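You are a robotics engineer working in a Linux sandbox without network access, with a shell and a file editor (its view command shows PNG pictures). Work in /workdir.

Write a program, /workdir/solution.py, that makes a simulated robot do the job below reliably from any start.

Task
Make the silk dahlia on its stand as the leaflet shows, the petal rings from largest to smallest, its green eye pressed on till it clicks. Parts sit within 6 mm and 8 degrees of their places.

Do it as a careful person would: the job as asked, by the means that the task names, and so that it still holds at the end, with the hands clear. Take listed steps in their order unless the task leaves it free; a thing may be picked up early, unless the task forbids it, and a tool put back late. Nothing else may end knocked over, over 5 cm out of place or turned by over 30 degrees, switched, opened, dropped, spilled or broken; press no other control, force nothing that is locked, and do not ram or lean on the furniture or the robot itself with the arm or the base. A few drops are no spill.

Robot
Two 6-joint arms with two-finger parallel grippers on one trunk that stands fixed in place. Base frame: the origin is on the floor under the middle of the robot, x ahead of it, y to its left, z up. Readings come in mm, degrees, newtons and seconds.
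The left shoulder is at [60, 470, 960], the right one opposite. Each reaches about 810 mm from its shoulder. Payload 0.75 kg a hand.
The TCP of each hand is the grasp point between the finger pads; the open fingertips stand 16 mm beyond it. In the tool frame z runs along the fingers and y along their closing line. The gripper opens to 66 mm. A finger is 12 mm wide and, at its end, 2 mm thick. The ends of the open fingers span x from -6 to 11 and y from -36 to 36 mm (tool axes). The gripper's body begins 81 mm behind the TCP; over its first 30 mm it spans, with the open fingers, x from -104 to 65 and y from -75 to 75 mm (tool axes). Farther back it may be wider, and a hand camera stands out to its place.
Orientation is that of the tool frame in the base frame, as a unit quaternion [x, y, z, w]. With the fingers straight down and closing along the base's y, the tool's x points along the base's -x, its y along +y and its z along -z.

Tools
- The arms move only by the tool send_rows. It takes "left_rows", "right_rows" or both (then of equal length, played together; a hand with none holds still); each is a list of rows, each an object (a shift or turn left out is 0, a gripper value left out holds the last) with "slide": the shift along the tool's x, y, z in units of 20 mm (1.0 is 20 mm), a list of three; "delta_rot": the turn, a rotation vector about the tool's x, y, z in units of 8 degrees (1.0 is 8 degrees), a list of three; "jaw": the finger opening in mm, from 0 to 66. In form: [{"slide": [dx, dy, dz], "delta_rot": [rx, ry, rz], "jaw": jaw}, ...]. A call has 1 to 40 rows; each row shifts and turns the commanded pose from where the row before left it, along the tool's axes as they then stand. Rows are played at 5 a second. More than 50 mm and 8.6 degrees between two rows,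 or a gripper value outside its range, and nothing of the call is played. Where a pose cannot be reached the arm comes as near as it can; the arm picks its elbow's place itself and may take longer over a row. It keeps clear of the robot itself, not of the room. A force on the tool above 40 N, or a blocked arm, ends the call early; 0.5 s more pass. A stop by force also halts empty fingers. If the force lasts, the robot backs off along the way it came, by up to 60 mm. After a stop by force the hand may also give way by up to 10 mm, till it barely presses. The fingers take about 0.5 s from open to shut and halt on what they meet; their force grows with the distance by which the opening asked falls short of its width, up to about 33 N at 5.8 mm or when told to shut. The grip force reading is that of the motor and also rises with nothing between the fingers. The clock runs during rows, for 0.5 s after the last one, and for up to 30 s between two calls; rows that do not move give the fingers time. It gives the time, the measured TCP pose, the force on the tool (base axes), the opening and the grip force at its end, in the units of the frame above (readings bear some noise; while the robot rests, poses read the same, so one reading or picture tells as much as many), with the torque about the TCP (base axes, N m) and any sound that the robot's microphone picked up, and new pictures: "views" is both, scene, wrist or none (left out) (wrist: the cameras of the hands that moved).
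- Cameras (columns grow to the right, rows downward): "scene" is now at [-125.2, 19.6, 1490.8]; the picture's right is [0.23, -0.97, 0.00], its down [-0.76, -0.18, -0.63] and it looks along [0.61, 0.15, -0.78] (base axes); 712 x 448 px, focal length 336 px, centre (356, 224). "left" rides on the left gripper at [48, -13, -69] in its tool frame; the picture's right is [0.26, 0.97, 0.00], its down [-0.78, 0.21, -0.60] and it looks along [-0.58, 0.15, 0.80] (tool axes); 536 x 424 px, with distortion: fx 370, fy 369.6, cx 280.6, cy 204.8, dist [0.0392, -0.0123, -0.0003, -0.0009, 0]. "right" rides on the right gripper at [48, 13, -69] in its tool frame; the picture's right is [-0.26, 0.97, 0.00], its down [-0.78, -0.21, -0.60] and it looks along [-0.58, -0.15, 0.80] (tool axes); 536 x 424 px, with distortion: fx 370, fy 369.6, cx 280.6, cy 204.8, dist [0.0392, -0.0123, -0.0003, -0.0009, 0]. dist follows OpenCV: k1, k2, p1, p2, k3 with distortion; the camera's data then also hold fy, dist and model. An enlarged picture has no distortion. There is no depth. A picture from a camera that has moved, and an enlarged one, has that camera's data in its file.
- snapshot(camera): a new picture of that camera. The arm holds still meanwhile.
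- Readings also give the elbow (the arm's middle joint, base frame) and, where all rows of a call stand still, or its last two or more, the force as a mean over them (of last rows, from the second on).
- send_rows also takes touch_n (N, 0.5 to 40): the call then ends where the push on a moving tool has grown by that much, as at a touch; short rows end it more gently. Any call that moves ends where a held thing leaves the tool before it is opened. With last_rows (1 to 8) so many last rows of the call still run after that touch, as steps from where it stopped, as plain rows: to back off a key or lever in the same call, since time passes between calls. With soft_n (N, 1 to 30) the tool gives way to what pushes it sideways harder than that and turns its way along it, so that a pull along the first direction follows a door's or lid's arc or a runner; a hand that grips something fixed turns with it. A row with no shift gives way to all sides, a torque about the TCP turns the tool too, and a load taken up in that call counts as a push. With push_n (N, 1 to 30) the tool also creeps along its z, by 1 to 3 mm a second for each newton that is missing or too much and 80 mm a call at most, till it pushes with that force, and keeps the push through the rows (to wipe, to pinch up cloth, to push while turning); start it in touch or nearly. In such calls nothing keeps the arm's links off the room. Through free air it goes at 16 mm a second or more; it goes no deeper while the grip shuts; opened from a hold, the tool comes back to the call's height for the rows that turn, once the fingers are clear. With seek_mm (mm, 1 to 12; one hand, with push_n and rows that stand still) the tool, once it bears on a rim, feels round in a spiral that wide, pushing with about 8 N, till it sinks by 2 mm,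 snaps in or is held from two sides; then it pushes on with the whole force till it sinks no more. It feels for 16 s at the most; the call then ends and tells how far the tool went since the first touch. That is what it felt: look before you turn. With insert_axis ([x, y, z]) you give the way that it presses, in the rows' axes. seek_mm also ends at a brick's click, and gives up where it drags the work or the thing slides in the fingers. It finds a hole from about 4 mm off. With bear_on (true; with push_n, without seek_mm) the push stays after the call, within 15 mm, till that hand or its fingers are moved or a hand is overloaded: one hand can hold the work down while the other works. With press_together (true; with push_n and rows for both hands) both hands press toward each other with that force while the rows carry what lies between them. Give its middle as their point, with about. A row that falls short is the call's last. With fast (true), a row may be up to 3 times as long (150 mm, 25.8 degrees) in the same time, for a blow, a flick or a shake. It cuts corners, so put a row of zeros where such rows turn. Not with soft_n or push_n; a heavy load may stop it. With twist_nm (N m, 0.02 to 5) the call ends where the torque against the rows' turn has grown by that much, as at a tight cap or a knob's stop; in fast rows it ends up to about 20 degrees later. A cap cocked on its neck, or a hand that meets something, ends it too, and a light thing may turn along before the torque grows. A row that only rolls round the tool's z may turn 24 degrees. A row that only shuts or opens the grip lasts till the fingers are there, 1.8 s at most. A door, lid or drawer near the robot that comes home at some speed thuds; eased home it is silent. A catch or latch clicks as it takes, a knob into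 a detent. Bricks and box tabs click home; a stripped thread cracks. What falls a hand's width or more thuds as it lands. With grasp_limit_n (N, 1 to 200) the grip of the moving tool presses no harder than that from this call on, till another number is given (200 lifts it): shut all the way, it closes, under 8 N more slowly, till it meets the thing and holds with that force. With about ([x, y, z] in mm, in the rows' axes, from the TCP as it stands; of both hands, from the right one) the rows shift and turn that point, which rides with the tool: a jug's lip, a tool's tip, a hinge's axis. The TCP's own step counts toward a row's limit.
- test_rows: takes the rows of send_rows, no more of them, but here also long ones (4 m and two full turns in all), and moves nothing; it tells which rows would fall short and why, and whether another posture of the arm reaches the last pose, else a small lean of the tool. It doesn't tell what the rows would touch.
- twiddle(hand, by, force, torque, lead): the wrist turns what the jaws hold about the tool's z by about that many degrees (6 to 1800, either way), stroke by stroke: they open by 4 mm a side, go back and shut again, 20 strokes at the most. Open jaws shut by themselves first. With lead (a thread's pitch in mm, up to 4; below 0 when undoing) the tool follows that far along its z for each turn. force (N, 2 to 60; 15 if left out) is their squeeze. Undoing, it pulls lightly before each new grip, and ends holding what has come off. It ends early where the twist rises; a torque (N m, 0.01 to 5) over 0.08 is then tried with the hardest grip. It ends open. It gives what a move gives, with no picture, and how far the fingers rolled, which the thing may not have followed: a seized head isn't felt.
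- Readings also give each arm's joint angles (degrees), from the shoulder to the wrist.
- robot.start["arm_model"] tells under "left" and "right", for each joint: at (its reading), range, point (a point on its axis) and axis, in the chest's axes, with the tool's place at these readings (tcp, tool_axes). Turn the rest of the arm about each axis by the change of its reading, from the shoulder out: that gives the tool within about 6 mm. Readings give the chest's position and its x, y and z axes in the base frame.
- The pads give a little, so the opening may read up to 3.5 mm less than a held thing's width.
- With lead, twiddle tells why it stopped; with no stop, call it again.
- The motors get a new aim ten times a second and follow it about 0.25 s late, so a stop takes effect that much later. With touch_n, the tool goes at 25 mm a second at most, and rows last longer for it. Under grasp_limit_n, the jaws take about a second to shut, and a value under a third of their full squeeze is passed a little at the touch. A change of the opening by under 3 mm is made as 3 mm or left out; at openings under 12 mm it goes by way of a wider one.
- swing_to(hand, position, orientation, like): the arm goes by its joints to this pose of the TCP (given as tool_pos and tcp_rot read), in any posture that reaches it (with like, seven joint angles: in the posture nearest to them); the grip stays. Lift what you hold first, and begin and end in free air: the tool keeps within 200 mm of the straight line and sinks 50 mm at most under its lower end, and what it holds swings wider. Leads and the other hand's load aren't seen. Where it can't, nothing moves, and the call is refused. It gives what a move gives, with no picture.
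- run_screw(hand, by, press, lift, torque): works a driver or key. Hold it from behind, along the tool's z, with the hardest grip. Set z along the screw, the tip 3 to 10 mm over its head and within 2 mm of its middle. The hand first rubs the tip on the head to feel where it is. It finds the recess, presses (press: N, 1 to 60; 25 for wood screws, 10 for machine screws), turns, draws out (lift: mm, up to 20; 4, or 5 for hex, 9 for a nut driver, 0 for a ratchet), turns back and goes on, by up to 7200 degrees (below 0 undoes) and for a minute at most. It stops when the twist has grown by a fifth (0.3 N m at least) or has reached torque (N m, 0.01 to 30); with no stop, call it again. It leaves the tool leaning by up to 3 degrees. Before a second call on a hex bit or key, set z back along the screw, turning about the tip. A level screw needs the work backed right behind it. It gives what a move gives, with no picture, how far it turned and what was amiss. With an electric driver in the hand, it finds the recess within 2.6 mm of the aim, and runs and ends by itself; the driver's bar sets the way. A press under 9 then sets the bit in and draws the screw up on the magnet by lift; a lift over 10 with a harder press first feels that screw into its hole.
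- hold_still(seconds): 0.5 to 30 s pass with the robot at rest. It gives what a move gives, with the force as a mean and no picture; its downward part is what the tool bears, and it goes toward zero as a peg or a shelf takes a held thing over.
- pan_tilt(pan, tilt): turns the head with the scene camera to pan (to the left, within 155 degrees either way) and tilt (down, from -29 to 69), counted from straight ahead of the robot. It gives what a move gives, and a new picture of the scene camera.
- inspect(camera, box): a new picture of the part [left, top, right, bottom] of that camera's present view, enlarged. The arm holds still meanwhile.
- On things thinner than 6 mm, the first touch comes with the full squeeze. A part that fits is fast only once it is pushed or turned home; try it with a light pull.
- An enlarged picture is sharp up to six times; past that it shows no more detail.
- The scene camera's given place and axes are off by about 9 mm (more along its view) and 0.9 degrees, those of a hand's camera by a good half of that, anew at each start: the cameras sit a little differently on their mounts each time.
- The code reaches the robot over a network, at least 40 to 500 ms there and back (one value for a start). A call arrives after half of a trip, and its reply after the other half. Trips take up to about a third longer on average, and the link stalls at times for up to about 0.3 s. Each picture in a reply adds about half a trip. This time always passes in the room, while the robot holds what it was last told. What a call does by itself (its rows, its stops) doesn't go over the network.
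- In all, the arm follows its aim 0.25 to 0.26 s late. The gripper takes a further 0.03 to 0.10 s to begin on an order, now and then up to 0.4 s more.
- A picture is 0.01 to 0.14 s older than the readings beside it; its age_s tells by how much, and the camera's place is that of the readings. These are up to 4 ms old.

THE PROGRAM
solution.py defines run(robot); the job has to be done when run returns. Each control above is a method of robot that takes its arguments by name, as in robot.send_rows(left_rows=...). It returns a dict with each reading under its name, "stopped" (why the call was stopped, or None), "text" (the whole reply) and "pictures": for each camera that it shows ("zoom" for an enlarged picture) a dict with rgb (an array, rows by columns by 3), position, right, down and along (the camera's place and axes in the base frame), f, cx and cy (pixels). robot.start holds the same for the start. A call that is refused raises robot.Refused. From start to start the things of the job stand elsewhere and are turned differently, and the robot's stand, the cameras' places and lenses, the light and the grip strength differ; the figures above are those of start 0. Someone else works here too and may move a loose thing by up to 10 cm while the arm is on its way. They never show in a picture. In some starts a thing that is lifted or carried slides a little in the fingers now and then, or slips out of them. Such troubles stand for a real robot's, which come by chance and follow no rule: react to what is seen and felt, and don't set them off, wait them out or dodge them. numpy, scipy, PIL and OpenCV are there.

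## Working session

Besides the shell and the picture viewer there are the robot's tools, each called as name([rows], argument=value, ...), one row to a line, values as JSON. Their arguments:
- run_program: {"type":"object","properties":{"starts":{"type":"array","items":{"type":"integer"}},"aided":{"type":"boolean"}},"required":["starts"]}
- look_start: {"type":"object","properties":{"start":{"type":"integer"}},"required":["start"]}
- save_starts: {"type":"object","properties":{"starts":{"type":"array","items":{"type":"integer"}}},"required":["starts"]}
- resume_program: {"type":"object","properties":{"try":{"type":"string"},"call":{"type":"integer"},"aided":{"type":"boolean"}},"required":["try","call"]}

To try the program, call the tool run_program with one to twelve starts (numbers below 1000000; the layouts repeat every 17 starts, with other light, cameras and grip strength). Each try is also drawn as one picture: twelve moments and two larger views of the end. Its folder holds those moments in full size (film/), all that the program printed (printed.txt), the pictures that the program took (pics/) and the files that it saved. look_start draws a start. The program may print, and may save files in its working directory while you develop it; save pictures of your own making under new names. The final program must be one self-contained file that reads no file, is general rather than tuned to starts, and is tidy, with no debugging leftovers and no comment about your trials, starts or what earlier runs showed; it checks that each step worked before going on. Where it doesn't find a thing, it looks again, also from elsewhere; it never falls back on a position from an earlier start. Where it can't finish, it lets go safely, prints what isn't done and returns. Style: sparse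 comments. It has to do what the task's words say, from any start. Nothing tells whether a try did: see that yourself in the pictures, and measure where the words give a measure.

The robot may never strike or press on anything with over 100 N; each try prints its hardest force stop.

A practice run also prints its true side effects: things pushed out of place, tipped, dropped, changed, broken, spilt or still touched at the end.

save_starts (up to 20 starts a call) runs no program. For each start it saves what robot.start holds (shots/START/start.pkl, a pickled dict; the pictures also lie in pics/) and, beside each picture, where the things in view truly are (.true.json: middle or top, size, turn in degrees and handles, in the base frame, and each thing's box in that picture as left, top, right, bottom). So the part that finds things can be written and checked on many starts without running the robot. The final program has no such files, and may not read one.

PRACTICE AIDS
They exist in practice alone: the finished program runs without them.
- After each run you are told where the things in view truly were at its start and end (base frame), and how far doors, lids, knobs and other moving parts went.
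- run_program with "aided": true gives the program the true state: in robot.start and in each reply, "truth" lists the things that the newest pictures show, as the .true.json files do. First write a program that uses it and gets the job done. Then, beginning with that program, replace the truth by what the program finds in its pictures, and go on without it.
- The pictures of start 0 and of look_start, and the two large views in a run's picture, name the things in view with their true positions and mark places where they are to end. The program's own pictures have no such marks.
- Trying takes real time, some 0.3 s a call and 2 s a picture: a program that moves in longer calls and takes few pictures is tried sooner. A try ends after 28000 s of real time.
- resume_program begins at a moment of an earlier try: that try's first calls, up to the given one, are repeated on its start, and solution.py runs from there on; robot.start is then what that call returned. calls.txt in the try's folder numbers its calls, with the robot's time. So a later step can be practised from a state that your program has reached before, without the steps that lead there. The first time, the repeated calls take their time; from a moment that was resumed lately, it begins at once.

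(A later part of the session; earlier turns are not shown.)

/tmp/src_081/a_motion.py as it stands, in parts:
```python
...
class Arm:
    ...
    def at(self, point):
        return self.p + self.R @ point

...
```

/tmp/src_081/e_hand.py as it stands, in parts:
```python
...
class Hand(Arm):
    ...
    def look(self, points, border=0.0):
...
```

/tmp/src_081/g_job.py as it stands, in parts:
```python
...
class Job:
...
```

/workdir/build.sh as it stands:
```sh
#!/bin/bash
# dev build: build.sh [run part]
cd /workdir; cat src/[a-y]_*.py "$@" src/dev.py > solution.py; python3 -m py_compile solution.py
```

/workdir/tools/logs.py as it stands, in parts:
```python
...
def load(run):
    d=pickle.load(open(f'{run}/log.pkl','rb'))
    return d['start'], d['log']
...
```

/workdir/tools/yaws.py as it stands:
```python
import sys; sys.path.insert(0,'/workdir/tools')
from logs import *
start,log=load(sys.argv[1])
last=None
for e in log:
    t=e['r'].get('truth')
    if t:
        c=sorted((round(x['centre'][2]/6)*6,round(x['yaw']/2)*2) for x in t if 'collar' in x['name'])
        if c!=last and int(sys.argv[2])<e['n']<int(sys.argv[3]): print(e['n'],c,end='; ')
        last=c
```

```bash
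cd /workdir && cat src/e_hand.py src/dev.py tools/logs.py tools/show.py tools/env.py
```

```text
def finger_corners(width, side):
    """One finger, from the middle of the fingertips: its end, and a section 18 mm farther back."""
    y = width / 2 + 0.05
    corners = [(5, y, 0), (-5, y, 0), (-5, y + 1.6, 0), (5, y + 1.6, 0),
               (7.9, y + 2.05, -18), (-11.9, y + 2.05, -18), (-11.9, y + 10.85, -18), (7.9, y + 10.85, -18)]
    return np.array(corners) * [1, side, 1]


class Hand(Arm):
    """An arm with its camera."""

    def __init__(self, robot, hand):
        super().__init__(robot, hand)
        first = View(robot.start["pictures"][hand])
        self.lens = first.f, first.middle, first.size
        self.mount = np.array([47.8, -12.64 * self.side, -69.45]), Rotation.from_matrix(first.axes @ self.R).as_matrix()
        self.bias = first.eye - self.p - self.R @ self.mount[0]
        self.tip = np.array([3.3, 0.0, 17.5])
        self.load = self.held = self.view = None
        self.forget()

    def forget(self):
        self.seat, self.sightings = self.mount, []
        self.correct(np.zeros(6))

    def release(self, jaw):
        self.unload()
        self.load = None
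        self.grip(jaw)

    def parking(self):
        """Out of the way; with a load farther from the shoulder."""
        return PARK + [0, 25, -25, 0, 0, 0] if self.load else PARK

    def before_camera(self, distance):
        """A point that the camera sees just above the fingertips."""
        return self.seat[0] + unit(self.tip - self.seat[0] + [8, 0, 0]) * distance

    def load_balls(self):
        if self.load is None:
            return OPEN_FINGERS
        top, axis = self.held
        if self.load.name == "stem":
            return np.array([[*(top - axis * depth), 7] for depth in range(0, 179, 22)])
        end = top - axis * self.load.length
        return np.c_[np.vstack([circle(end, axis, self.load.size / 2 * k, 12) for k in (0.05, 0.5, 1)]), np.full(36, 3)]

    def camera(self):
        return Camera(self.p + self.R @ self.seat[0], self.seat[1] @ self.R.T, *self.lens)

    def look(self, points, border=0.0):
        box = self.camera().box(points, border)
        view = View(self.robot.inspect(camera=self.hand, box=box)["pictures"]["zoom"])
        R = Rotation.from_matrix(view.axes.T @ self.mount[1]).as_matrix()
        view.bias = view.eye - R @ self.mount[0] - self.told[0]
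        self.locate(view.eye - R @ self.mount[0], R)
        camera = self.camera()
        view.eye, view.axes, self.view = camera.eye, camera.axes, view
        return view

    def fit_errors(self, seen):
        """Fit the joints' offsets and the camera's seat to all sightings of one point; gives its place and scatter."""
        self.sightings.append((self.motors, self.view.axes @ (seen - self.view.eye)))
        motors, point = (np.array(column) for column in zip(*self.sightings))
        spread = np.array([0.01, 0.5, 0.5, 3, 2, 3, 4, 4, 5, 0.6, 0.6, 0.6, 1])
        ray, far = unit(point), norm(point) / 150

        def places(x):
            p, R = self.fk(motors + x[:6])
            axes = R @ (self.mount[1] @ turn(x[9:12])).T
            seen = p + R @ (self.mount[0] + x[6:9]) + np.einsum("nij,nj->ni", axes, point * (1 + x[12] / 100 * far[:, None]))
            return seen, axes

        def errors(x):
            seen, axes = places(x)
            miss = np.einsum("nji,nj->ni", axes, seen - x[13:])
            return np.r_[across(miss, ray).ravel() / 0.2, np.sum(miss * ray, 1) / (0.5 * far ** 2), x[:13] / spread]

        x = np.r_[np.zeros(13), places(np.zeros(13))[0][0]]
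        x = least_squares(errors, least_squares(errors, x).x, loss="soft_l1").x
        self.seat = self.mount[0] + x[6:9], self.mount[1] @ turn(x[9:12])
        self.correct(x[:6])
        return x[13:], 0.2 * np.sort(norm(errors(x)[:3 * len(point)].reshape(-1, 3)))[-2:][0]

    def find_fingertips(self):
        def finger_lines(view, tip, axis):
            return np.vstack([hull_lines(view, finger_corners(view.jaw, side) + tip, 4, 0.7) for side in (-1, 1)])

        views = []
        for jaw in (60, 16):
            self.send([], jaw, rest=4)
            ends = np.vstack([finger_corners(jaw, side)[:4] for side in (-1, 1)]) + self.tip
            view = self.look(self.p + ends @ self.R.T, 10)
            view.eye, view.axes, view.jaw = self.seat[0], self.seat[1], self.width
            views.append(view)
        self.grip(60)
        tip, _, share = fit_shape(views, finger_lines, self.tip, UP, (20, 12, 6, 3, 2), (3, 0.01))
        print('tip', self.hand, tip, share)  # dev
        if share > 0.33 and norm(tip - self.tip) < 5:
            self.tip = tip


def viewing_poses(hand, target, posts, count):
    """Unlike postures from which the hand's camera sees the target."""
    rng = np.random.default_rng(0)
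    R = np.array([leaning(UP, heading(rng.uniform(0, 360)), rng.uniform(0, 50)) for _ in range(1500)])
    R = turn(rng.normal(0, 6, (len(R), 3))) @ R
    ray = unit(unit(hand.tip - hand.seat[0]) + rng.uniform(-0.1, 0.1, (len(R), 3)) + [0.12, 0, 0.08])
    p = target - np.einsum("nij,nj->ni", R, hand.seat[0] + ray * rng.uniform(135, 210, (len(R), 1)))
    q, cost = rate_poses(hand, p, R, posts, OPEN_FINGERS)
    q = q[(cost < 2.5) & (np.einsum("nj,nj->n", R[:, 2], ray) < -0.78)]
    weighted = q * [3, 2, 1.5, 1.5, 1.5, 0.5]
    chosen = [np.argmin(norm(weighted - np.median(weighted, 0)))]
    while len(chosen) < count:
        chosen.append(np.argmax(norm(weighted[:, None] - weighted[chosen]).min(1)))
    order = [chosen.pop(0)]
    while chosen:
        order.append(chosen.pop(np.argmin(norm(q[chosen] - q[order[-1]]))))
    return q[order]


def finger_cloud(width):
    """Points along both fingers, from the middle of the fingertips."""
    corners = np.array([finger_corners(width, side) for side in (-1, 1)])
    return np.linspace(corners[:, :4], corners[:, :4] + 2.5 * (corners[:, 4:] - corners[:, :4]), 7).reshape(-1, 3)


class Head:
    """The scene camera."""

    def __init__(self, robot):
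        self.robot = robot
        self.whole = View(robot.pan_tilt(pan=0, tilt=50)["pictures"]["scene"])
        self.fix = np.eye(3)

    def camera(self):
        return Camera(self.whole.eye, self.whole.axes @ self.fix.T, self.whole.f, self.whole.middle, self.whole.size)

    def zoom(self, box):
        view = View(self.robot.inspect(camera="scene", box=[float(edge) for edge in box])["pictures"]["zoom"])
        view.axes = view.axes @ self.fix.T
        return view

    def tiles(self):
        """Enlarged pictures that cover the table."""
        pixels = self.camera().project(np.array([(x, y, TABLE) for x in AREA[0] for y in AREA[1]]))
        low, high = np.maximum(pixels.min(0), 0), np.minimum(pixels.max(0), self.whole.size)
        half = self.whole.size / 8
        spots = [np.linspace(a + h, b - h, int(np.ceil((b - a) / (1.95 * h)))) for a, b, h in zip(low, high, half)]
        return [self.zoom([x - half[0], y - half[1], x + half[0], y + half[1]]) for x in spots[0] for y in spots[1]]

    def correct(self, seen, true):
        self.fix = turn_onto(seen - self.whole.eye, true - self.whole.eye) @ self.fix


import pickle as _pickle, traceback as _tb, time as _time
class Spy:
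    def __init__(s, robot):
        s._r = robot; s.start = robot.start; s.Refused = robot.Refused; s.log = []; s.tag = None; s.n = 0; s.truth = {}
        s.t = 0
    def __getattr__(s, name):
        f = getattr(s._r, name)
        def call(**k):
            s.n += 1
            r = f(**k)
            e = {a: b for a, b in r.items() if a not in ('pictures', 'arm_model')}
            e['pictures'] = {c: {**{a: b for a, b in p.items() if a != 'rgb'}, 'png': cv2.imencode('.jpg', p['rgb'][..., ::-1], [cv2.IMWRITE_JPEG_QUALITY, 96, cv2.IMWRITE_JPEG_SAMPLING_FACTOR, cv2.IMWRITE_JPEG_SAMPLING_FACTOR_444])[1]} for c, p in (r.get('pictures') or {}).items()}
            s.t = r.get('t', s.t)
            if r.get('heard'): print('  [%d] HEARD' % s.n, r['heard'])
            if r.get('stopped'): print('  [%d] STOP' % s.n, r['stopped'])
            s.log.append(dict(n=s.n, call=name, args=k, tag=s.tag, r=e))
            return r
        return call
    def save(s):
        _pickle.dump(dict(start=s.start, log=s.log), open('log.pkl', 'wb'))
np.set_printoptions(precision=2, suppress=True, linewidth=200)
_F = open('notes.txt', 'w')
_print = print
def print(*a):
    _print(*a, file=_F, flush=True)
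    if str(a[0]).startswith(('Stopped', 'The ')): _print(*a)
def note(*a): print('  [%d]' % SPY.n, *a)
_run = run
def run(robot):
    global SPY
    SPY = Spy(robot)
    try:
        _run(SPY)
    except Exception:
        print(_tb.format_exc()); _print(_tb.format_exc()[-300:])
    SPY.save()
    print('END calls', SPY.n, 'cpu', round(_time.process_time()))
_fs = find_shape
def find_shape(view, guess, axes, shape, *a, **k):
    out = _fs(view, guess, axes, shape, *a, **k)
    if 'SPY' in globals() and shape.__name__ != 'eye_lines':
        SPY.log[-1].setdefault('shape', []).append((shape.__name__, view.eye, view.axes, guess, axes, [x for x in a if not callable(x)], out))
    return out
_fb = find_bore
def find_bore(view, *a):
    out = _fb(view, *a)
    if 'SPY' in globals(): SPY.log[-1].setdefault('bore', []).append((view.eye, view.axes, a, out))
    return out
_run2 = run
def run(robot):
    import resource
    _run2(robot)
    print('rss', resource.getrusage(resource.RUSAGE_SELF).ru_maxrss // 1024)
import pickle, cv2, glob, numpy as np
def load(run):
    d=pickle.load(open(f'{run}/log.pkl','rb'))
    return d['start'], d['log']
def pic(e,cam=None):
    ps=e['r']['pictures']; p=dict(ps[cam] if cam else next(iter(ps.values())))
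    p['rgb']=np.ascontiguousarray(cv2.imdecode(p['png'],1)[...,::-1]); return p
def last(start='*'): return sorted(glob.glob(f'runs/*_start{start}'))[-1]
def sheet(ims,cols=4,W=380,out='/tmp/m.png',labels=None):
    ims=[cv2.resize(m,(W,int(m.shape[0]*W/m.shape[1])),interpolation=cv2.INTER_AREA) for m in ims]
    H=max(m.shape[0] for m in ims); rows=(len(ims)+cols-1)//cols
    o=np.zeros((rows*H,cols*W,3),np.uint8)
    for i,m in enumerate(ims):
        if m.ndim==2: m=np.dstack([m]*3)
        o[(i//cols)*H:(i//cols)*H+m.shape[0],(i%cols)*W:(i%cols+1)*W]=m
        if labels: cv2.putText(o,str(labels[i]),((i%cols)*W+2,(i//cols)*H+12),0,.42,(0,255,255),1,cv2.LINE_AA)
    cv2.imwrite(out,o[...,::-1])
def plot(panels,out='/tmp/m.png',W=1400,H=300):
    ims=[]
    for x,Y,name in panels:
        im=np.full((H,W,3),255,np.uint8); x=np.array(x,float); Y=np.array(Y,float).reshape(len(x),-1); lo,hi=Y.min(),Y.max()
        X=(40+(x-x.min())/np.ptp(x)*(W-50)).astype(int)
        for v in np.linspace(lo,hi,7):
            y=int(H-10-(v-lo)/(hi-lo)*(H-20)); cv2.line(im,(40,y),(W,y),(220,220,220)); cv2.putText(im,'%.1f'%v,(0,y+4),0,.4,(0,0,0))
        for k in range(0,len(x),max(1,len(x)//14)): cv2.putText(im,'%g'%x[k],(X[k],H-2),0,.4,(0,0,0))
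        for k,c in zip(range(Y.shape[1]),[(0,0,255),(0,160,0),(255,0,0),(0,160,220),(200,0,200),(0,0,0)]):
            P=np.c_[X,(H-10-(Y[:,k]-lo)/(hi-lo)*(H-20)).astype(int)]
            cv2.polylines(im,[P],False,c,1,cv2.LINE_AA)
            for p in P: cv2.circle(im,tuple(map(int,p)),2,c,-1)
        cv2.putText(im,name,(60,14),0,.5,(0,0,0)); ims.append(im)
    cv2.imwrite(out,np.vstack(ims))
import sys
exec(open('/workdir/tools/env.py').read())
s,L=load(sys.argv[1] if '/' in sys.argv[1] else last(sys.argv[1]))
a,b=int(sys.argv[2]),int(sys.argv[3]); cols=int(sys.argv[4]) if len(sys.argv)>4 else 4
ims=[];lab=[]
for e in L:
    if a<=e['n']<=b and e['r']['pictures']:
        ims.append(pic(e)['rgb']); lab.append(f"{e['n']} {e['tag'] or ''}")
sheet(ims,cols,1400//cols,labels=lab)
import sys,glob; sys.path.insert(0,'/workdir/tools')
from logs import *
for f in sorted(glob.glob('/workdir/src/[a-z]_*.py')): exec(compile(open(f).read(),f,'exec'))
np.set_printoptions(precision=2,suppress=True,linewidth=200)
def draw(view,pts=(),col=(0,255,255),im=None,r=1):
    im=np.clip(view.rgb,0,255).astype(np.uint8) if im is None else im
    for u in pts:
        if np.isfinite(u).all() and abs(u).max()<1e4: cv2.circle(im,(int((u[0]-.5)*16),int((u[1]-.5)*16)),int(r*16),col,-1,cv2.LINE_AA,4)
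    return im
```

```bash
cd /workdir && ls pics | head -30; grep -n -E "leaves|askew|==|MISS|TROUBLE|in hand" runs/082_start222/notes.txt | sed -n 1,50p; python3 tools/yaws.py runs/082_start222 150 420
```

```text
1:== survey []
2:== calibrate ['left']
5:== calibrate ['right']
8:== align []
19:== set_stem []
21:  [137] stem in hand [17.    0.4   0.43] 3.7
22:  [139] stem in hand [16.87 -0.05  0.66] 3.5
23:  [141] stem in hand [17.11  0.    0.07] 3.5
29:== put_on ['first leaf collar']
33:  [200] in hand [ 2.99 -0.03  8.39] moved 0.8 turned 0.0 lean 17.4 side 0.0 seen 17.1 0.6 mark 0.91 12.2
35:  [202] in hand [ 2.98 -0.03  8.41] moved 0.0 turned 0.0 lean 17.4 side 0.0 seen 17.2 0.5 mark 0.92 12.2
36:  [205] in hand [3.36 0.03 8.3 ] moved 0.4 turned 0.0 lean 17.4 side 0.0 seen 17.1 0.2 mark 0.83 12.2
37:  [211] in hand [3.36 0.02 8.31] moved 0.0 turned 0.0 lean 17.4 side 0.0 seen 17.0 0.3 mark 0.83 12.2
40:== put_on ['second leaf collar']
41:  [233] leaves -145.0
45:  [258] in hand [ 6.94 -0.05  7.46] moved 0.7 turned 0.3 lean 37.7 side 0.0 seen 37.7 0.1 mark 0.95 12.3
47:  [260] in hand [ 6.93 -0.06  7.48] moved 0.0 turned 0.0 lean 37.7 side 0.0 seen 37.6 0.1 mark 0.97 12.3
48:  [260] askew 179.73589115682614
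49:  [263] in hand [ 7.54 -0.03  8.21] moved 1.0 turned 0.5 lean 37.2 side 0.0 seen 37.3 0.3 mark 0.67 12.2
50:  [269] in hand [ 7.54 -0.03  8.21] moved 0.0 turned 0.0 lean 37.2 side 0.0 seen 37.3 0.4 mark 0.66 12.2
53:== put_on ['calyx']
57:  [305] in hand [ 3.89 -0.01 10.68] moved 1.1 turned 0.6 lean 37.0 side 0.5 seen 36.7 1.7 mark 0.96 12.6
59:  [307] in hand [ 3.92 -0.02 10.59] moved 0.1 turned 0.0 lean 37.0 side 0.5 seen 37.0 1.3 mark 0.95 12.6
60:  [309] in hand [ 3.93 -0.01 10.49] moved 0.1 turned 0.7 lean 36.5 side 0.0 seen 36.7 0.8 mark 0.94 12.6
61:  [315] in hand [ 3.9  -0.02 10.58] moved 0.1 turned 0.0 lean 36.5 side 0.0 seen 37.1 1.4 mark 0.95 12.6
64:== put_on ['124 mm ring']
69:  [354] in hand [ 2.09  0.32 13.27] moved 0.2 turned 0.4 lean 38.2 side 0.0 seen 37.9 -0.5 mark 0.86 13.1
71:  [356] in hand [ 2.11  0.32 13.26] moved 0.0 turned 0.0 lean 38.2 side 0.0 seen 38.3 -0.8 mark 0.94 13.0
72:  [359] in hand [ 1.99  0.34 13.35] moved 0.2 turned 0.5 lean 37.7 side 0.0 seen 37.3 -1.1 mark 0.85 13.0
73:  [365] in hand [ 2.    0.34 13.33] moved 0.0 turned 0.0 lean 37.7 side 0.0 seen 37.5 -0.5 mark 0.69 13.0
76:== put_on ['110 mm ring']
81:  [411] in hand [ 1.07  0.32 12.6 ] moved 0.7 turned 0.1 lean 37.8 side 0.0 seen 37.9 -0.9 mark 0.74 13.1
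83:  [413] in hand [ 1.13  0.3  12.48] moved 0.1 turned 0.0 lean 37.8 side 0.0 seen 38.4 -1.3 mark 0.79 13.1
84:  [416] in hand [ 1.18  0.33 12.9 ] moved 0.4 turned 0.0 lean 37.8 side 0.0 seen 38.0 -0.6 mark 0.91 13.1
85:  [422] in hand [ 1.21  0.3  12.82] moved 0.1 turned 0.0 lean 37.8 side 0.0 seen 37.9 -0.5 mark 0.91 13.1
88:== put_on ['96 mm ring']
93:  [465] in hand [ 2.24  0.31 13.68] moved 1.4 turned 0.2 lean 33.2 side 0.0 seen 32.8 0.2 mark 0.88 12.5
95:  [467] in hand [ 2.24  0.3  13.67] moved 0.0 turned 0.0 lean 33.2 side 0.0 seen 32.8 0.2 mark 0.86 12.5
96:  [469] in hand [ 2.12  0.32 13.78] moved 0.2 turned 0.0 lean 33.2 side 0.0 seen 32.9 0.2 mark 0.86 12.5
97:  [475] in hand [ 2.08  0.34 13.86] moved 0.1 turned 0.0 lean 33.2 side 0.0 seen 33.0 -0.1 mark 0.91 12.5
100:== put_on ['82 mm ring']
105:  [514] in hand [ 0.8   0.36 12.84] moved 0.5 turned 0.5 lean 27.4 side 0.0 seen 26.5 -1.7 mark 0.82 12.6
107:  [516] in hand [ 0.76  0.37 12.91] moved 0.1 turned 0.0 lean 27.4 side 0.0 seen 27.0 -1.5 mark 0.82 12.6
108:  [518] in hand [ 0.85  0.35 12.77] moved 0.2 turned 0.0 lean 27.4 side 0.0 seen 26.6 -1.2 mark 0.83 12.6
109:  [524] in hand [ 0.75  0.39 12.98] moved 0.2 turned 0.0 lean 27.4 side 0.0 seen 27.4 -1.5 mark 0.80 12.6
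112:== put_on ['62 mm ring']
116:  [560] in hand [-3.03 -1.24 22.42] moved 1.2 turned 2.4 lean 39.1 side 2.0 seen 39.6 4.0 mark 1.00 58.7
117:  [562] in hand [-2.97 -1.21 22.3 ] moved 0.1 turned 1.0 lean 39.1 side 3.0 seen 39.6 4.0 mark 0.95 58.7
118:  [564] in hand [-2.6  -1.05 22.55] moved 0.5 turned 0.5 lean 39.6 side 3.0 seen 40.1 3.6 mark 0.80 58.4
119:  [570] in hand [-2.55 -1.02 22.45] moved 0.1 turned 0.7 lean 40.1 side 3.5 seen 40.6 3.8 mark 0.84 58.4
201 [(756, -90), (786, -90)]; 203 [(756, -90), (984, 64)]; 204 [(756, -90), (972, 36)]; 206 [(756, -90), (954, 36)]; 207 [(756, -90), (948, 36)]; 208 [(756, -90), (942, 36)]; 209 [(756, -90), (936, 36)]; 218 [(756, -90), (930, 36)]; 220 [(756, -90), (918, 36)]; 222 [(756, -90), (912, 36)]; 223 [(756, -90), (906, 36)]; 224 [(756, -90), (900, 36)]; 225 [(756, -90), (894, 36)]; 226 [(756, -90), (888, 36)]; 228 [(756, -90), (810, 36)]; 259 [(780, -92), (810, 36)]; 260 [(786, -92), (810, 36)]; 261 [(810, 36), (1032, 56)]; 262 [(810, 36), (972, 24)]; 264 [(810, 36), (954, 24)]; 265 [(810, 36), (948, 24)]; 266 [(810, 36), (942, 24)]; 267 [(810, 36), (936, 24)]; 271 [(810, 36), (930, 24)]; 273 [(810, 36), (924, 24)]; 275 [(810, 36), (912, 24)]; 277 [(810, 36), (900, 24)]; 279 [(810, 36), (894, 24)]; 280 [(810, 36), (888, 24)]; 282 [(810, 36), (828, 24)]; 
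```

```bash
cd /workdir && python3 tools/show.py runs/082_start222 232 270 4; ls start0; ls shots | head -3; ls /tmp/*.png | head -20
```

```text
pics
0
1
10
/tmp/m.png
/tmp/m1.png
```

View /tmp/m.png

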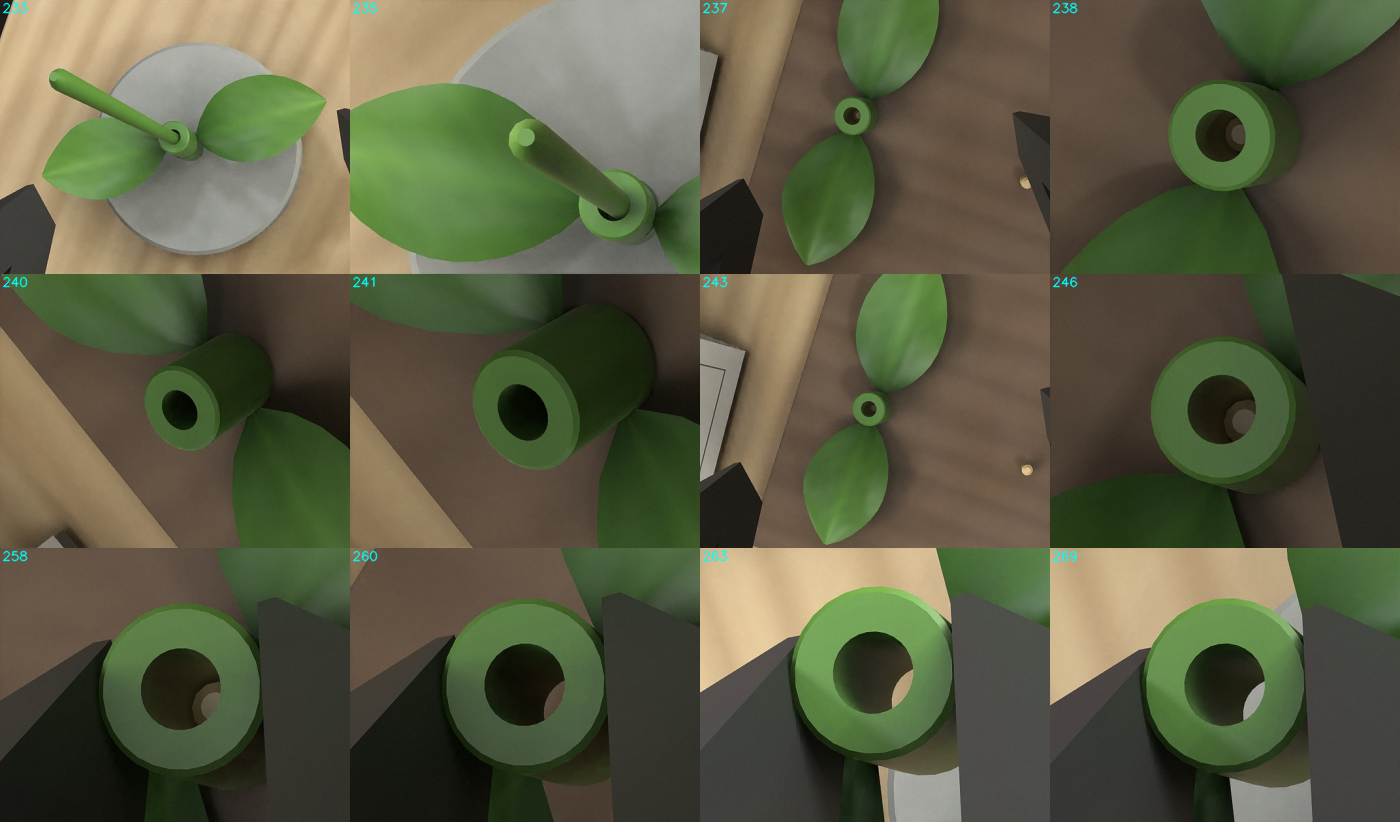

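```bash
cd /workdir && cat > tools/leafdata.py <<'EOF'


_put = Job.put_on
def put_on(self, part):
    if part in self.parts[:2]:
        _put(self, part)
Job.put_on = put_on
_ih = Job.in_hand
def in_hand(self, hand):
    out = _ih(self, hand)
    if hand.load.colour == 'leaf':
        v = hand.look(hand.at(hand.held[0]), 200)
        SPY.log[-1]['leaf'] = ('held', v.eye, v.axes, hand.at(hand.held[0]), hand.R @ hand.held[1], hand.p, hand.R, hand.tip, hand.width, hand.R @ hand.load.leaves)
    return out
Job.in_hand = in_hand
_fl = find_leaves
def find_leaves(view, top, axis):
    out = _fl(view, top, axis)
    SPY.log[-1]['leaf'] = ('loose', view.eye, view.axes, top, axis, None, None, None, None, out)
    return out
EOF
./build.sh tools/leafdata.py && echo ok
```

```text
ok
```

run_program(starts=[219,220,221,222,223,224,225,226], aided=true)

```text
start 219: the program ran to its end; ended at 609 s after 400 calls; force stops 0; side effects: none; picture: runs/084_start219/film.png
truly, at the start (base frame, mm): flower stand middle [380.0, 71.0, 760.0], turned 163.0 degrees; dahlia stem middle [562.0, -280.0, 837.0], turned -89.0 degrees; dahlia leaf collar middle [522.0, -162.0, 757.0], turned -89.0 degrees; dahlia leaf collar middle [589.0, -162.0, 757.0], turned -89.0 degrees; dahlia calyx middle [438.0, -98.0, 754.0], turned 44.0 degrees; petal ring middle [510.0, 406.0, 754.0], turned -5.0 degrees; petal ring middle [347.0, 308.0, 758.0], turned -96.0 degrees; petal ring middle [307.0, 464.0, 760.0], turned 43.0 degrees; petal ring middle [517.0, 267.0, 758.0], turned -109.0 degrees; petal ring middle [355.0, -89.0, 762.0], turned 89.0 degrees; petal ring middle [384.0, -311.0, 760.0], turned 25.0 degrees; stamen crown middle [487.0, -279.0, 755.0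], turned 152.0 degrees; flower eye middle [388.0, -243.0, 755.0], turned -38.0 degrees; dahlia trimmings board middle [474.0, -203.0, 757.0], turned -89.0 degrees; dahlia parts board middle [443.0, 397.0, 747.0], turned -90.0 degrees
truly, at the end (base frame, mm): flower stand middle [360.0, 117.0, 760.0], turned 161.0 degrees; dahlia stem middle [562.0, -280.0, 837.0], turned -89.0 degrees; dahlia leaf collar middle [522.0, -162.0, 757.0], turned -89.0 degrees; dahlia leaf collar middle [589.0, -162.0, 757.0], turned -89.0 degrees; dahlia calyx middle [438.0, -98.0, 754.0], turned 44.0 degrees; petal ring middle [510.0, 406.0, 754.0], turned -5.0 degrees; petal ring middle [347.0, 308.0, 758.0], turned -96.0 degrees; petal ring middle [307.0, 464.0, 760.0], turned 43.0 degrees; petal ring middle [517.0, 267.0, 758.0], turned -109.0 degrees; petal ring middle [355.0, -89.0, 762.0], turned 89.0 degrees; petal ring middle [384.0, -311.0, 760.0], turned 25.0 degrees; stamen crown middle [487.0, -279.0, 755.0], turned 152.0 degrees; flower eye middle [388.0, -243.0, 755.0], turned -38.0 degrees; dahlia parts board middle [443.0, 397.0, 747.0], turned -90.0 degrees
Stopped, as the stand's hole is not where it was expected. Not in place: stem, first leaf collar, second leaf collar, calyx, 124 mm ring, 110 mm ring, 96 mm ring, 82 mm ring, 62 mm ring, 48 mm ring, stamen crown, eye.

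start 220: the program ran to its end; ended at 495 s after 304 calls; force stops 0; side effects: none; picture: runs/084_start220/film.png
truly, at the start (base frame, mm): flower stand middle [483.0, -13.0, 760.0], turned -55.0 degrees; dahlia stem middle [552.0, -308.0, 837.0], turned -90.0 degrees; dahlia leaf collar middle [513.0, -190.0, 757.0], turned -90.0 degrees; dahlia leaf collar middle [596.0, -194.0, 757.0], turned -74.0 degrees; dahlia calyx middle [445.0, -150.0, 754.0], turned -90.0 degrees; petal ring middle [517.0, 416.0, 754.0], turned -6.0 degrees; petal ring middle [339.0, 277.0, 758.0], turned 142.0 degrees; petal ring middle [350.0, 424.0, 760.0], turned -20.0 degrees; petal ring middle [531.0, 216.0, 761.0], turned -93.0 degrees; petal ring middle [324.0, -200.0, 762.0], turned -97.0 degrees; petal ring middle [372.0, -347.0, 760.0], turned 133.0 degrees; stamen crown middle [585.0, -360.0, 750.0], turned 158.0 degrees; flower eye middle [447.0, -336.0, 755.0], turned -54.0 degrees; dahlia trimmings board middle [465.0, -230.0, 757.0], turned -90.0 degrees; dahlia parts board middle [472.0, 336.0, 747.0], turned -96.0 degrees
truly, at the end (base frame, mm): flower stand middle [483.0, -13.0, 760.0], turned -55.0 degrees; dahlia stem middle [482.0, -13.0, 835.0], turned 89.0 degrees; dahlia leaf collar middle [483.0, -12.0, 811.0], turned -12.0 degrees; dahlia leaf collar middle [482.0, -13.0, 829.0], turned -13.0 degrees; dahlia calyx middle [443.0, -151.0, 754.0], turned -90.0 degrees; petal ring middle [517.0, 416.0, 754.0], turned -6.0 degrees; petal ring middle [339.0, 277.0, 758.0], turned 142.0 degrees; petal ring middle [350.0, 424.0, 760.0], turned -20.0 degrees; petal ring middle [531.0, 216.0, 761.0], turned -93.0 degrees; petal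 ring middle [322.0, -201.0, 762.0], turned -97.0 degrees; petal ring middle [371.0, -348.0, 760.0], turned 134.0 degrees; stamen crown middle [584.0, -361.0, 750.0], turned 159.0 degrees; flower eye middle [446.0, -337.0, 755.0], turned -54.0 degrees; dahlia parts board middle [472.0, 336.0, 747.0], turned -96.0 degrees

start 221: the program ran to its end; ended at 671 s after 358 calls; force stops 0; side effects: none; picture: runs/084_start221/film.png
truly, at the start (base frame, mm): flower stand middle [484.0, -75.0, 760.0], turned 155.0 degrees; dahlia stem middle [652.0, -358.0, 837.0], turned -90.0 degrees; dahlia leaf collar middle [613.0, -240.0, 757.0], turned -90.0 degrees; dahlia leaf collar middle [710.0, -249.0, 757.0], turned 178.0 degrees; dahlia calyx middle [520.0, -244.0, 754.0], turned -176.0 degrees; petal ring middle [636.0, 403.0, 751.0], turned 94.0 degrees; petal ring middle [502.0, 157.0, 757.0], turned 125.0 degrees; petal ring middle [457.0, 392.0, 760.0], turned 159.0 degrees; petal ring middle [661.0, 165.0, 761.0], turned 29.0 degrees; petal ring middle [436.0, -332.0, 762.0], turned -141.0 degrees; petal ring middle [714.0, -317.0, 760.0], turned 15.0 degrees; stamen crown middle [552.0, -406.0, 752.0], turned 108.0 degrees; flower eye middle [502.0, -316.0, 755.0], turned -178.0 degrees; dahlia trimmings board middle [565.0, -280.0, 757.0], turned -90.0 degrees; dahlia parts board middle [567.0, 278.0, 747.0], turned -93.0 degrees
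truly, at the end (base frame, mm): flower stand middle [484.0, -75.0, 760.0], turned 155.0 degrees; dahlia stem middle [485.0, -77.0, 835.0], turned -61.0 degrees; dahlia leaf collar middle [485.0, -77.0, 829.0], turned -36.0 degrees; dahlia leaf collar middle [485.0, -77.0, 811.0], turned 144.0 degrees; dahlia calyx middle [520.0, -244.0, 754.0], turned -176.0 degrees; petal ring middle [636.0, 403.0, 751.0], turned 94.0 degrees; petal ring middle [502.0, 157.0, 757.0], turned 125.0 degrees; petal ring middle [457.0, 392.0, 760.0], turned 159.0 degrees; petal ring middle [661.0, 165.0, 761.0], turned 29.0 degrees; petal ring middle [436.0, -332.0, 762.0], turned -140.0 degrees; petal ring middle [714.0, -317.0, 760.0], turned 15.0 degrees; stamen crown middle [552.0, -406.0, 752.0], turned 108.0 degrees; flower eye middle [502.0, -316.0, 755.0], turned -178.0 degrees

start 222: the program ran to its end; ended at 638 s after 303 calls; force stops 0; side effects: none; picture: runs/084_start222/film.png
truly, at the start (base frame, mm): flower stand middle [397.0, -22.0, 760.0], turned 150.0 degrees; dahlia stem middle [570.0, -413.0, 837.0], turned -90.0 degrees; dahlia leaf collar middle [532.0, -295.0, 757.0], turned -90.0 degrees; dahlia leaf collar middle [599.0, -295.0, 757.0], turned -90.0 degrees; dahlia calyx middle [464.0, -254.0, 754.0], turned -90.0 degrees; petal ring middle [564.0, 324.0, 754.0], turned -108.0 degrees; petal ring middle [366.0, 146.0, 758.0], turned -164.0 degrees; petal ring middle [299.0, 351.0, 757.0], turned -160.0 degrees; petal ring middle [561.0, 175.0, 761.0], turned -135.0 degrees; petal ring middle [349.0, -265.0, 762.0], turned 27.0 degrees; petal ring middle [418.0, -447.0, 760.0], turned 105.0 degrees; stamen crown middle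 [523.0, -434.0, 755.0], turned 156.0 degrees; flower eye middle [593.0, -478.0, 747.0], turned -56.0 degrees; dahlia parts board middle [452.0, 232.0, 747.0], turned -93.0 degrees; dahlia trimmings board middle [483.0, -334.0, 757.0], turned -90.0 degrees; dahlia leaflet middle [753.0, -85.0, 873.0], turned -89.0 degrees
truly, at the end (base frame, mm): flower stand middle [397.0, -22.0, 760.0], turned 150.0 degrees; dahlia stem middle [399.0, -23.0, 835.0], turned -62.0 degrees; dahlia leaf collar middle [398.0, -23.0, 811.0], turned -125.0 degrees; dahlia leaf collar middle [399.0, -23.0, 829.0], turned 55.0 degrees; dahlia calyx middle [464.0, -254.0, 754.0], turned -90.0 degrees; petal ring middle [564.0, 324.0, 754.0], turned -108.0 degrees; petal ring middle [366.0, 146.0, 758.0], turned -164.0 degrees; petal ring middle [299.0, 351.0, 757.0], turned -160.0 degrees; petal ring middle [561.0, 175.0, 761.0], turned -135.0 degrees; petal ring middle [349.0, -265.0, 762.0], turned 27.0 degrees; petal ring middle [418.0, -447.0, 760.0], turned 105.0 degrees; stamen crown middle [523.0, -434.0, 755.0], turned 156.0 degrees; flower eye middle [593.0, -478.0, 747.0], turned -56.0 degrees; dahlia trimmings board middle [483.0, -334.0, 757.0], turned -90.0 degrees

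start 223: the program ran to its end; ended at 503 s after 305 calls; force stops 0; side effects: none; picture: runs/084_start223/film.png
truly, at the start (base frame, mm): flower stand middle [486.0, 19.0, 760.0], turned 12.0 degrees; dahlia stem middle [557.0, -357.0, 837.0], turned -85.0 degrees; dahlia leaf collar middle [531.0, -148.0, 751.0], turned -73.0 degrees; dahlia leaf collar middle [600.0, -186.0, 757.0], turned -76.0 degrees; dahlia calyx middle [531.0, -261.0, 754.0], turned -49.0 degrees; petal ring middle [546.0, 415.0, 754.0], turned 118.0 degrees; petal ring middle [350.0, 174.0, 756.0], turned -91.0 degrees; petal ring middle [315.0, 353.0, 758.0], turned -79.0 degrees; petal ring middle [541.0, 198.0, 761.0], turned -84.0 degrees; petal ring middle [321.0, -212.0, 762.0], turned -65.0 degrees; petal ring middle [379.0, -329.0, 760.0], turned -65.0 degrees; stamen crown middle [391.0, -391.0, 755.0], turned 117.0 degrees; flower eye middle [536.0, -320.0, 755.0], turned 82.0 degrees; dahlia trimmings board middle [464.0, -287.0, 757.0], turned -85.0 degrees; dahlia parts board middle [471.0, 299.0, 747.0], turned -91.0 degrees; dahlia leaflet middle [757.0, 7.0, 873.0], turned -92.0 degrees
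truly, at the end (base frame, mm): flower stand middle [486.0, 19.0, 760.0], turned 12.0 degrees; dahlia stem middle [485.0, 21.0, 835.0], turned 1.0 degrees; dahlia leaf collar middle [485.0, 20.0, 811.0], turned -33.0 degrees; dahlia leaf collar middle [485.0, 21.0, 829.0], turned -33.0 degrees; dahlia calyx middle [531.0, -261.0, 754.0], turned -49.0 degrees; petal ring middle [546.0, 415.0, 754.0], turned 118.0 degrees; petal ring middle [350.0, 174.0, 756.0], turned -91.0 degrees; petal ring middle [315.0, 353.0, 758.0], turned -79.0 degrees; petal ring middle [541.0, 198.0, 761.0], turned -84.0 degrees; petal ring middle [321.0, -212.0, 762.0], turned -65.0 degrees; petal ring middle [379.0, -329.0, 760.0], turned -65.0 degrees; stamen crown middle [391.0, -391.0, 755.0], turned 117.0 degrees; flower eye middle [536.0, -320.0, 755.0], turned 82.0 degrees; dahlia parts board middle [471.0, 299.0, 747.0], turned -91.0 degrees; dahlia trimmings board middle [464.0, -287.0, 757.0], turned -85.0 degrees

start 224: the program ran to its end; ended at 673 s after 337 calls; force stops 0; side effects: none; picture: runs/084_start224/film.png
truly, at the start (base frame, mm): flower stand middle [493.0, 19.0, 760.0], turned -158.0 degrees; dahlia stem middle [552.0, -358.0, 837.0], turned -90.0 degrees; dahlia leaf collar middle [331.0, -362.0, 757.0], turned -92.0 degrees; dahlia leaf collar middle [609.0, -172.0, 757.0], turned 76.0 degrees; dahlia calyx middle [495.0, -223.0, 754.0], turned -100.0 degrees; petal ring middle [528.0, 413.0, 753.0], turned 37.0 degrees; petal ring middle [399.0, 179.0, 758.0], turned 96.0 degrees; petal ring middle [328.0, 416.0, 759.0], turned 157.0 degrees; petal ring middle [550.0, 214.0, 761.0], turned -90.0 degrees; petal ring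 middle [317.0, -190.0, 762.0], turned -174.0 degrees; petal ring middle [626.0, -332.0, 754.0], turned -90.0 degrees; stamen crown middle [555.0, -305.0, 755.0], turned 24.0 degrees; flower eye middle [477.0, -354.0, 755.0], turned -81.0 degrees; dahlia parts board middle [465.0, 290.0, 747.0], turned -90.0 degrees; dahlia trimmings board middle [465.0, -280.0, 757.0], turned -90.0 degrees
truly, at the end (base frame, mm): flower stand middle [493.0, 19.0, 760.0], turned -158.0 degrees; dahlia stem middle [492.0, 18.0, 835.0], turned 154.0 degrees; dahlia leaf collar middle [491.0, 18.0, 811.0], turned 126.0 degrees; dahlia leaf collar middle [492.0, 18.0, 829.0], turned 127.0 degrees; dahlia calyx middle [495.0, -223.0, 754.0], turned -100.0 degrees; petal ring middle [528.0, 413.0, 753.0], turned 37.0 degrees; petal ring middle [399.0, 179.0, 758.0], turned 96.0 degrees; petal ring middle [328.0, 416.0, 759.0], turned 157.0 degrees; petal ring middle [550.0, 214.0, 761.0], turned -90.0 degrees; petal ring middle [317.0, -190.0, 762.0], turned -174.0 degrees; petal ring middle [626.0, -332.0, 754.0], turned -90.0 degrees; stamen crown middle [555.0, -305.0, 755.0], turned 24.0 degrees; flower eye middle [477.0, -354.0, 755.0], turned -81.0 degrees; dahlia trimmings board middle [465.0, -280.0, 757.0], turned -90.0 degrees; dahlia parts board middle [465.0, 290.0, 747.0], turned -90.0 degrees

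start 225: the program ran to its end; ended at 679 s after 341 calls; force stops 0; side effects: none; picture: runs/084_start225/film.png
truly, at the start (base frame, mm): flower stand middle [424.0, 56.0, 760.0], turned -79.0 degrees; dahlia stem middle [552.0, -358.0, 837.0], turned -90.0 degrees; dahlia leaf collar middle [331.0, -198.0, 757.0], turned -51.0 degrees; dahlia leaf collar middle [629.0, -363.0, 750.0], turned 121.0 degrees; dahlia calyx middle [499.0, -215.0, 754.0], turned -71.0 degrees; petal ring middle [497.0, 380.0, 754.0], turned -93.0 degrees; petal ring middle [308.0, 212.0, 758.0], turned 86.0 degrees; petal ring middle [322.0, 419.0, 760.0], turned -175.0 degrees; petal ring middle [446.0, 226.0, 761.0], turned 35.0 degrees; petal ring middle [592.0, -167.0, 762.0], turned -107.0 degrees; petal ring middle [377.0, -298.0, 760.0], turned -77.0 degrees; stamen crown middle [534.0, -398.0, 755.0], turned -158.0 degrees; flower eye middle [480.0, -369.0, 755.0], turned 17.0 degrees; dahlia trimmings board middle [465.0, -280.0, 757.0], turned -90.0 degrees; dahlia parts board middle [446.0, 306.0, 747.0], turned -93.0 degrees
truly, at the end (base frame, mm): flower stand middle [424.0, 56.0, 760.0], turned -79.0 degrees; dahlia stem middle [424.0, 55.0, 835.0], turned 0.0 degrees; dahlia leaf collar middle [424.0, 55.0, 811.0], turned 158.0 degrees; dahlia leaf collar middle [424.0, 55.0, 829.0], turned 148.0 degrees; dahlia calyx middle [499.0, -215.0, 754.0], turned -71.0 degrees; petal ring middle [497.0, 380.0, 754.0], turned -93.0 degrees; petal ring middle [308.0, 212.0, 758.0], turned 86.0 degrees; petal ring middle [322.0, 419.0, 760.0], turned -175.0 degrees; petal ring middle [446.0, 226.0, 761.0], turned 35.0 degrees; petal ring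 middle [592.0, -167.0, 762.0], turned -107.0 degrees; petal ring middle [377.0, -298.0, 760.0], turned -77.0 degrees; stamen crown middle [534.0, -398.0, 755.0], turned -158.0 degrees; flower eye middle [480.0, -369.0, 755.0], turned 17.0 degrees; dahlia parts board middle [446.0, 306.0, 747.0], turned -93.0 degrees; dahlia trimmings board middle [465.0, -280.0, 757.0], turned -90.0 degrees

start 226: the program ran to its end; ended at 566 s after 342 calls; force stops 0; side effects: none; picture: runs/084_start226/film.png
truly, at the start (base frame, mm): flower stand middle [405.0, -38.0, 760.0], turned -141.0 degrees; dahlia stem middle [558.0, -400.0, 837.0], turned -89.0 degrees; dahlia leaf collar middle [516.0, -283.0, 757.0], turned -89.0 degrees; dahlia leaf collar middle [583.0, -281.0, 757.0], turned -89.0 degrees; dahlia calyx middle [447.0, -244.0, 754.0], turned -89.0 degrees; petal ring middle [580.0, 367.0, 754.0], turned 178.0 degrees; petal ring middle [378.0, 138.0, 758.0], turned 118.0 degrees; petal ring middle [408.0, 365.0, 760.0], turned 174.0 degrees; petal ring middle [559.0, 180.0, 761.0], turned -61.0 degrees; petal ring middle [305.0, -257.0, 756.0], turned 18.0 degrees; petal ring middle [366.0, -424.0, 760.0], turned -12.0 degrees; stamen crown middle [465.0, -462.0, 747.0], turned -39.0 degrees; flower eye middle [514.0, -370.0, 755.0], turned 52.0 degrees; dahlia trimmings board middle [469.0, -324.0, 757.0], turned -89.0 degrees; dahlia parts board middle [448.0, 256.0, 747.0], turned -88.0 degrees
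truly, at the end (base frame, mm): flower stand middle [405.0, -38.0, 760.0], turned -141.0 degrees; dahlia stem middle [403.0, -38.0, 835.0], turned -24.0 degrees; dahlia leaf collar middle [404.0, -38.0, 811.0], turned 65.0 degrees; dahlia leaf collar middle [403.0, -39.0, 829.0], turned 70.0 degrees; dahlia calyx middle [446.0, -245.0, 754.0], turned -89.0 degrees; petal ring middle [580.0, 367.0, 754.0], turned 178.0 degrees; petal ring middle [378.0, 138.0, 758.0], turned 118.0 degrees; petal ring middle [408.0, 365.0, 760.0], turned 174.0 degrees; petal ring middle [559.0, 180.0, 761.0], turned -61.0 degrees; petal ring middle [304.0, -257.0, 756.0], turned 18.0 degrees; petal ring middle [365.0, -425.0, 760.0], turned -12.0 degrees; stamen crown middle [465.0, -462.0, 747.0], turned -39.0 degrees; flower eye middle [513.0, -370.0, 755.0], turned 52.0 degrees; dahlia trimmings board middle [468.0, -324.0, 757.0], turned -89.0 degrees; dahlia parts board middle [448.0, 256.0, 747.0], turned -88.0 degrees
```

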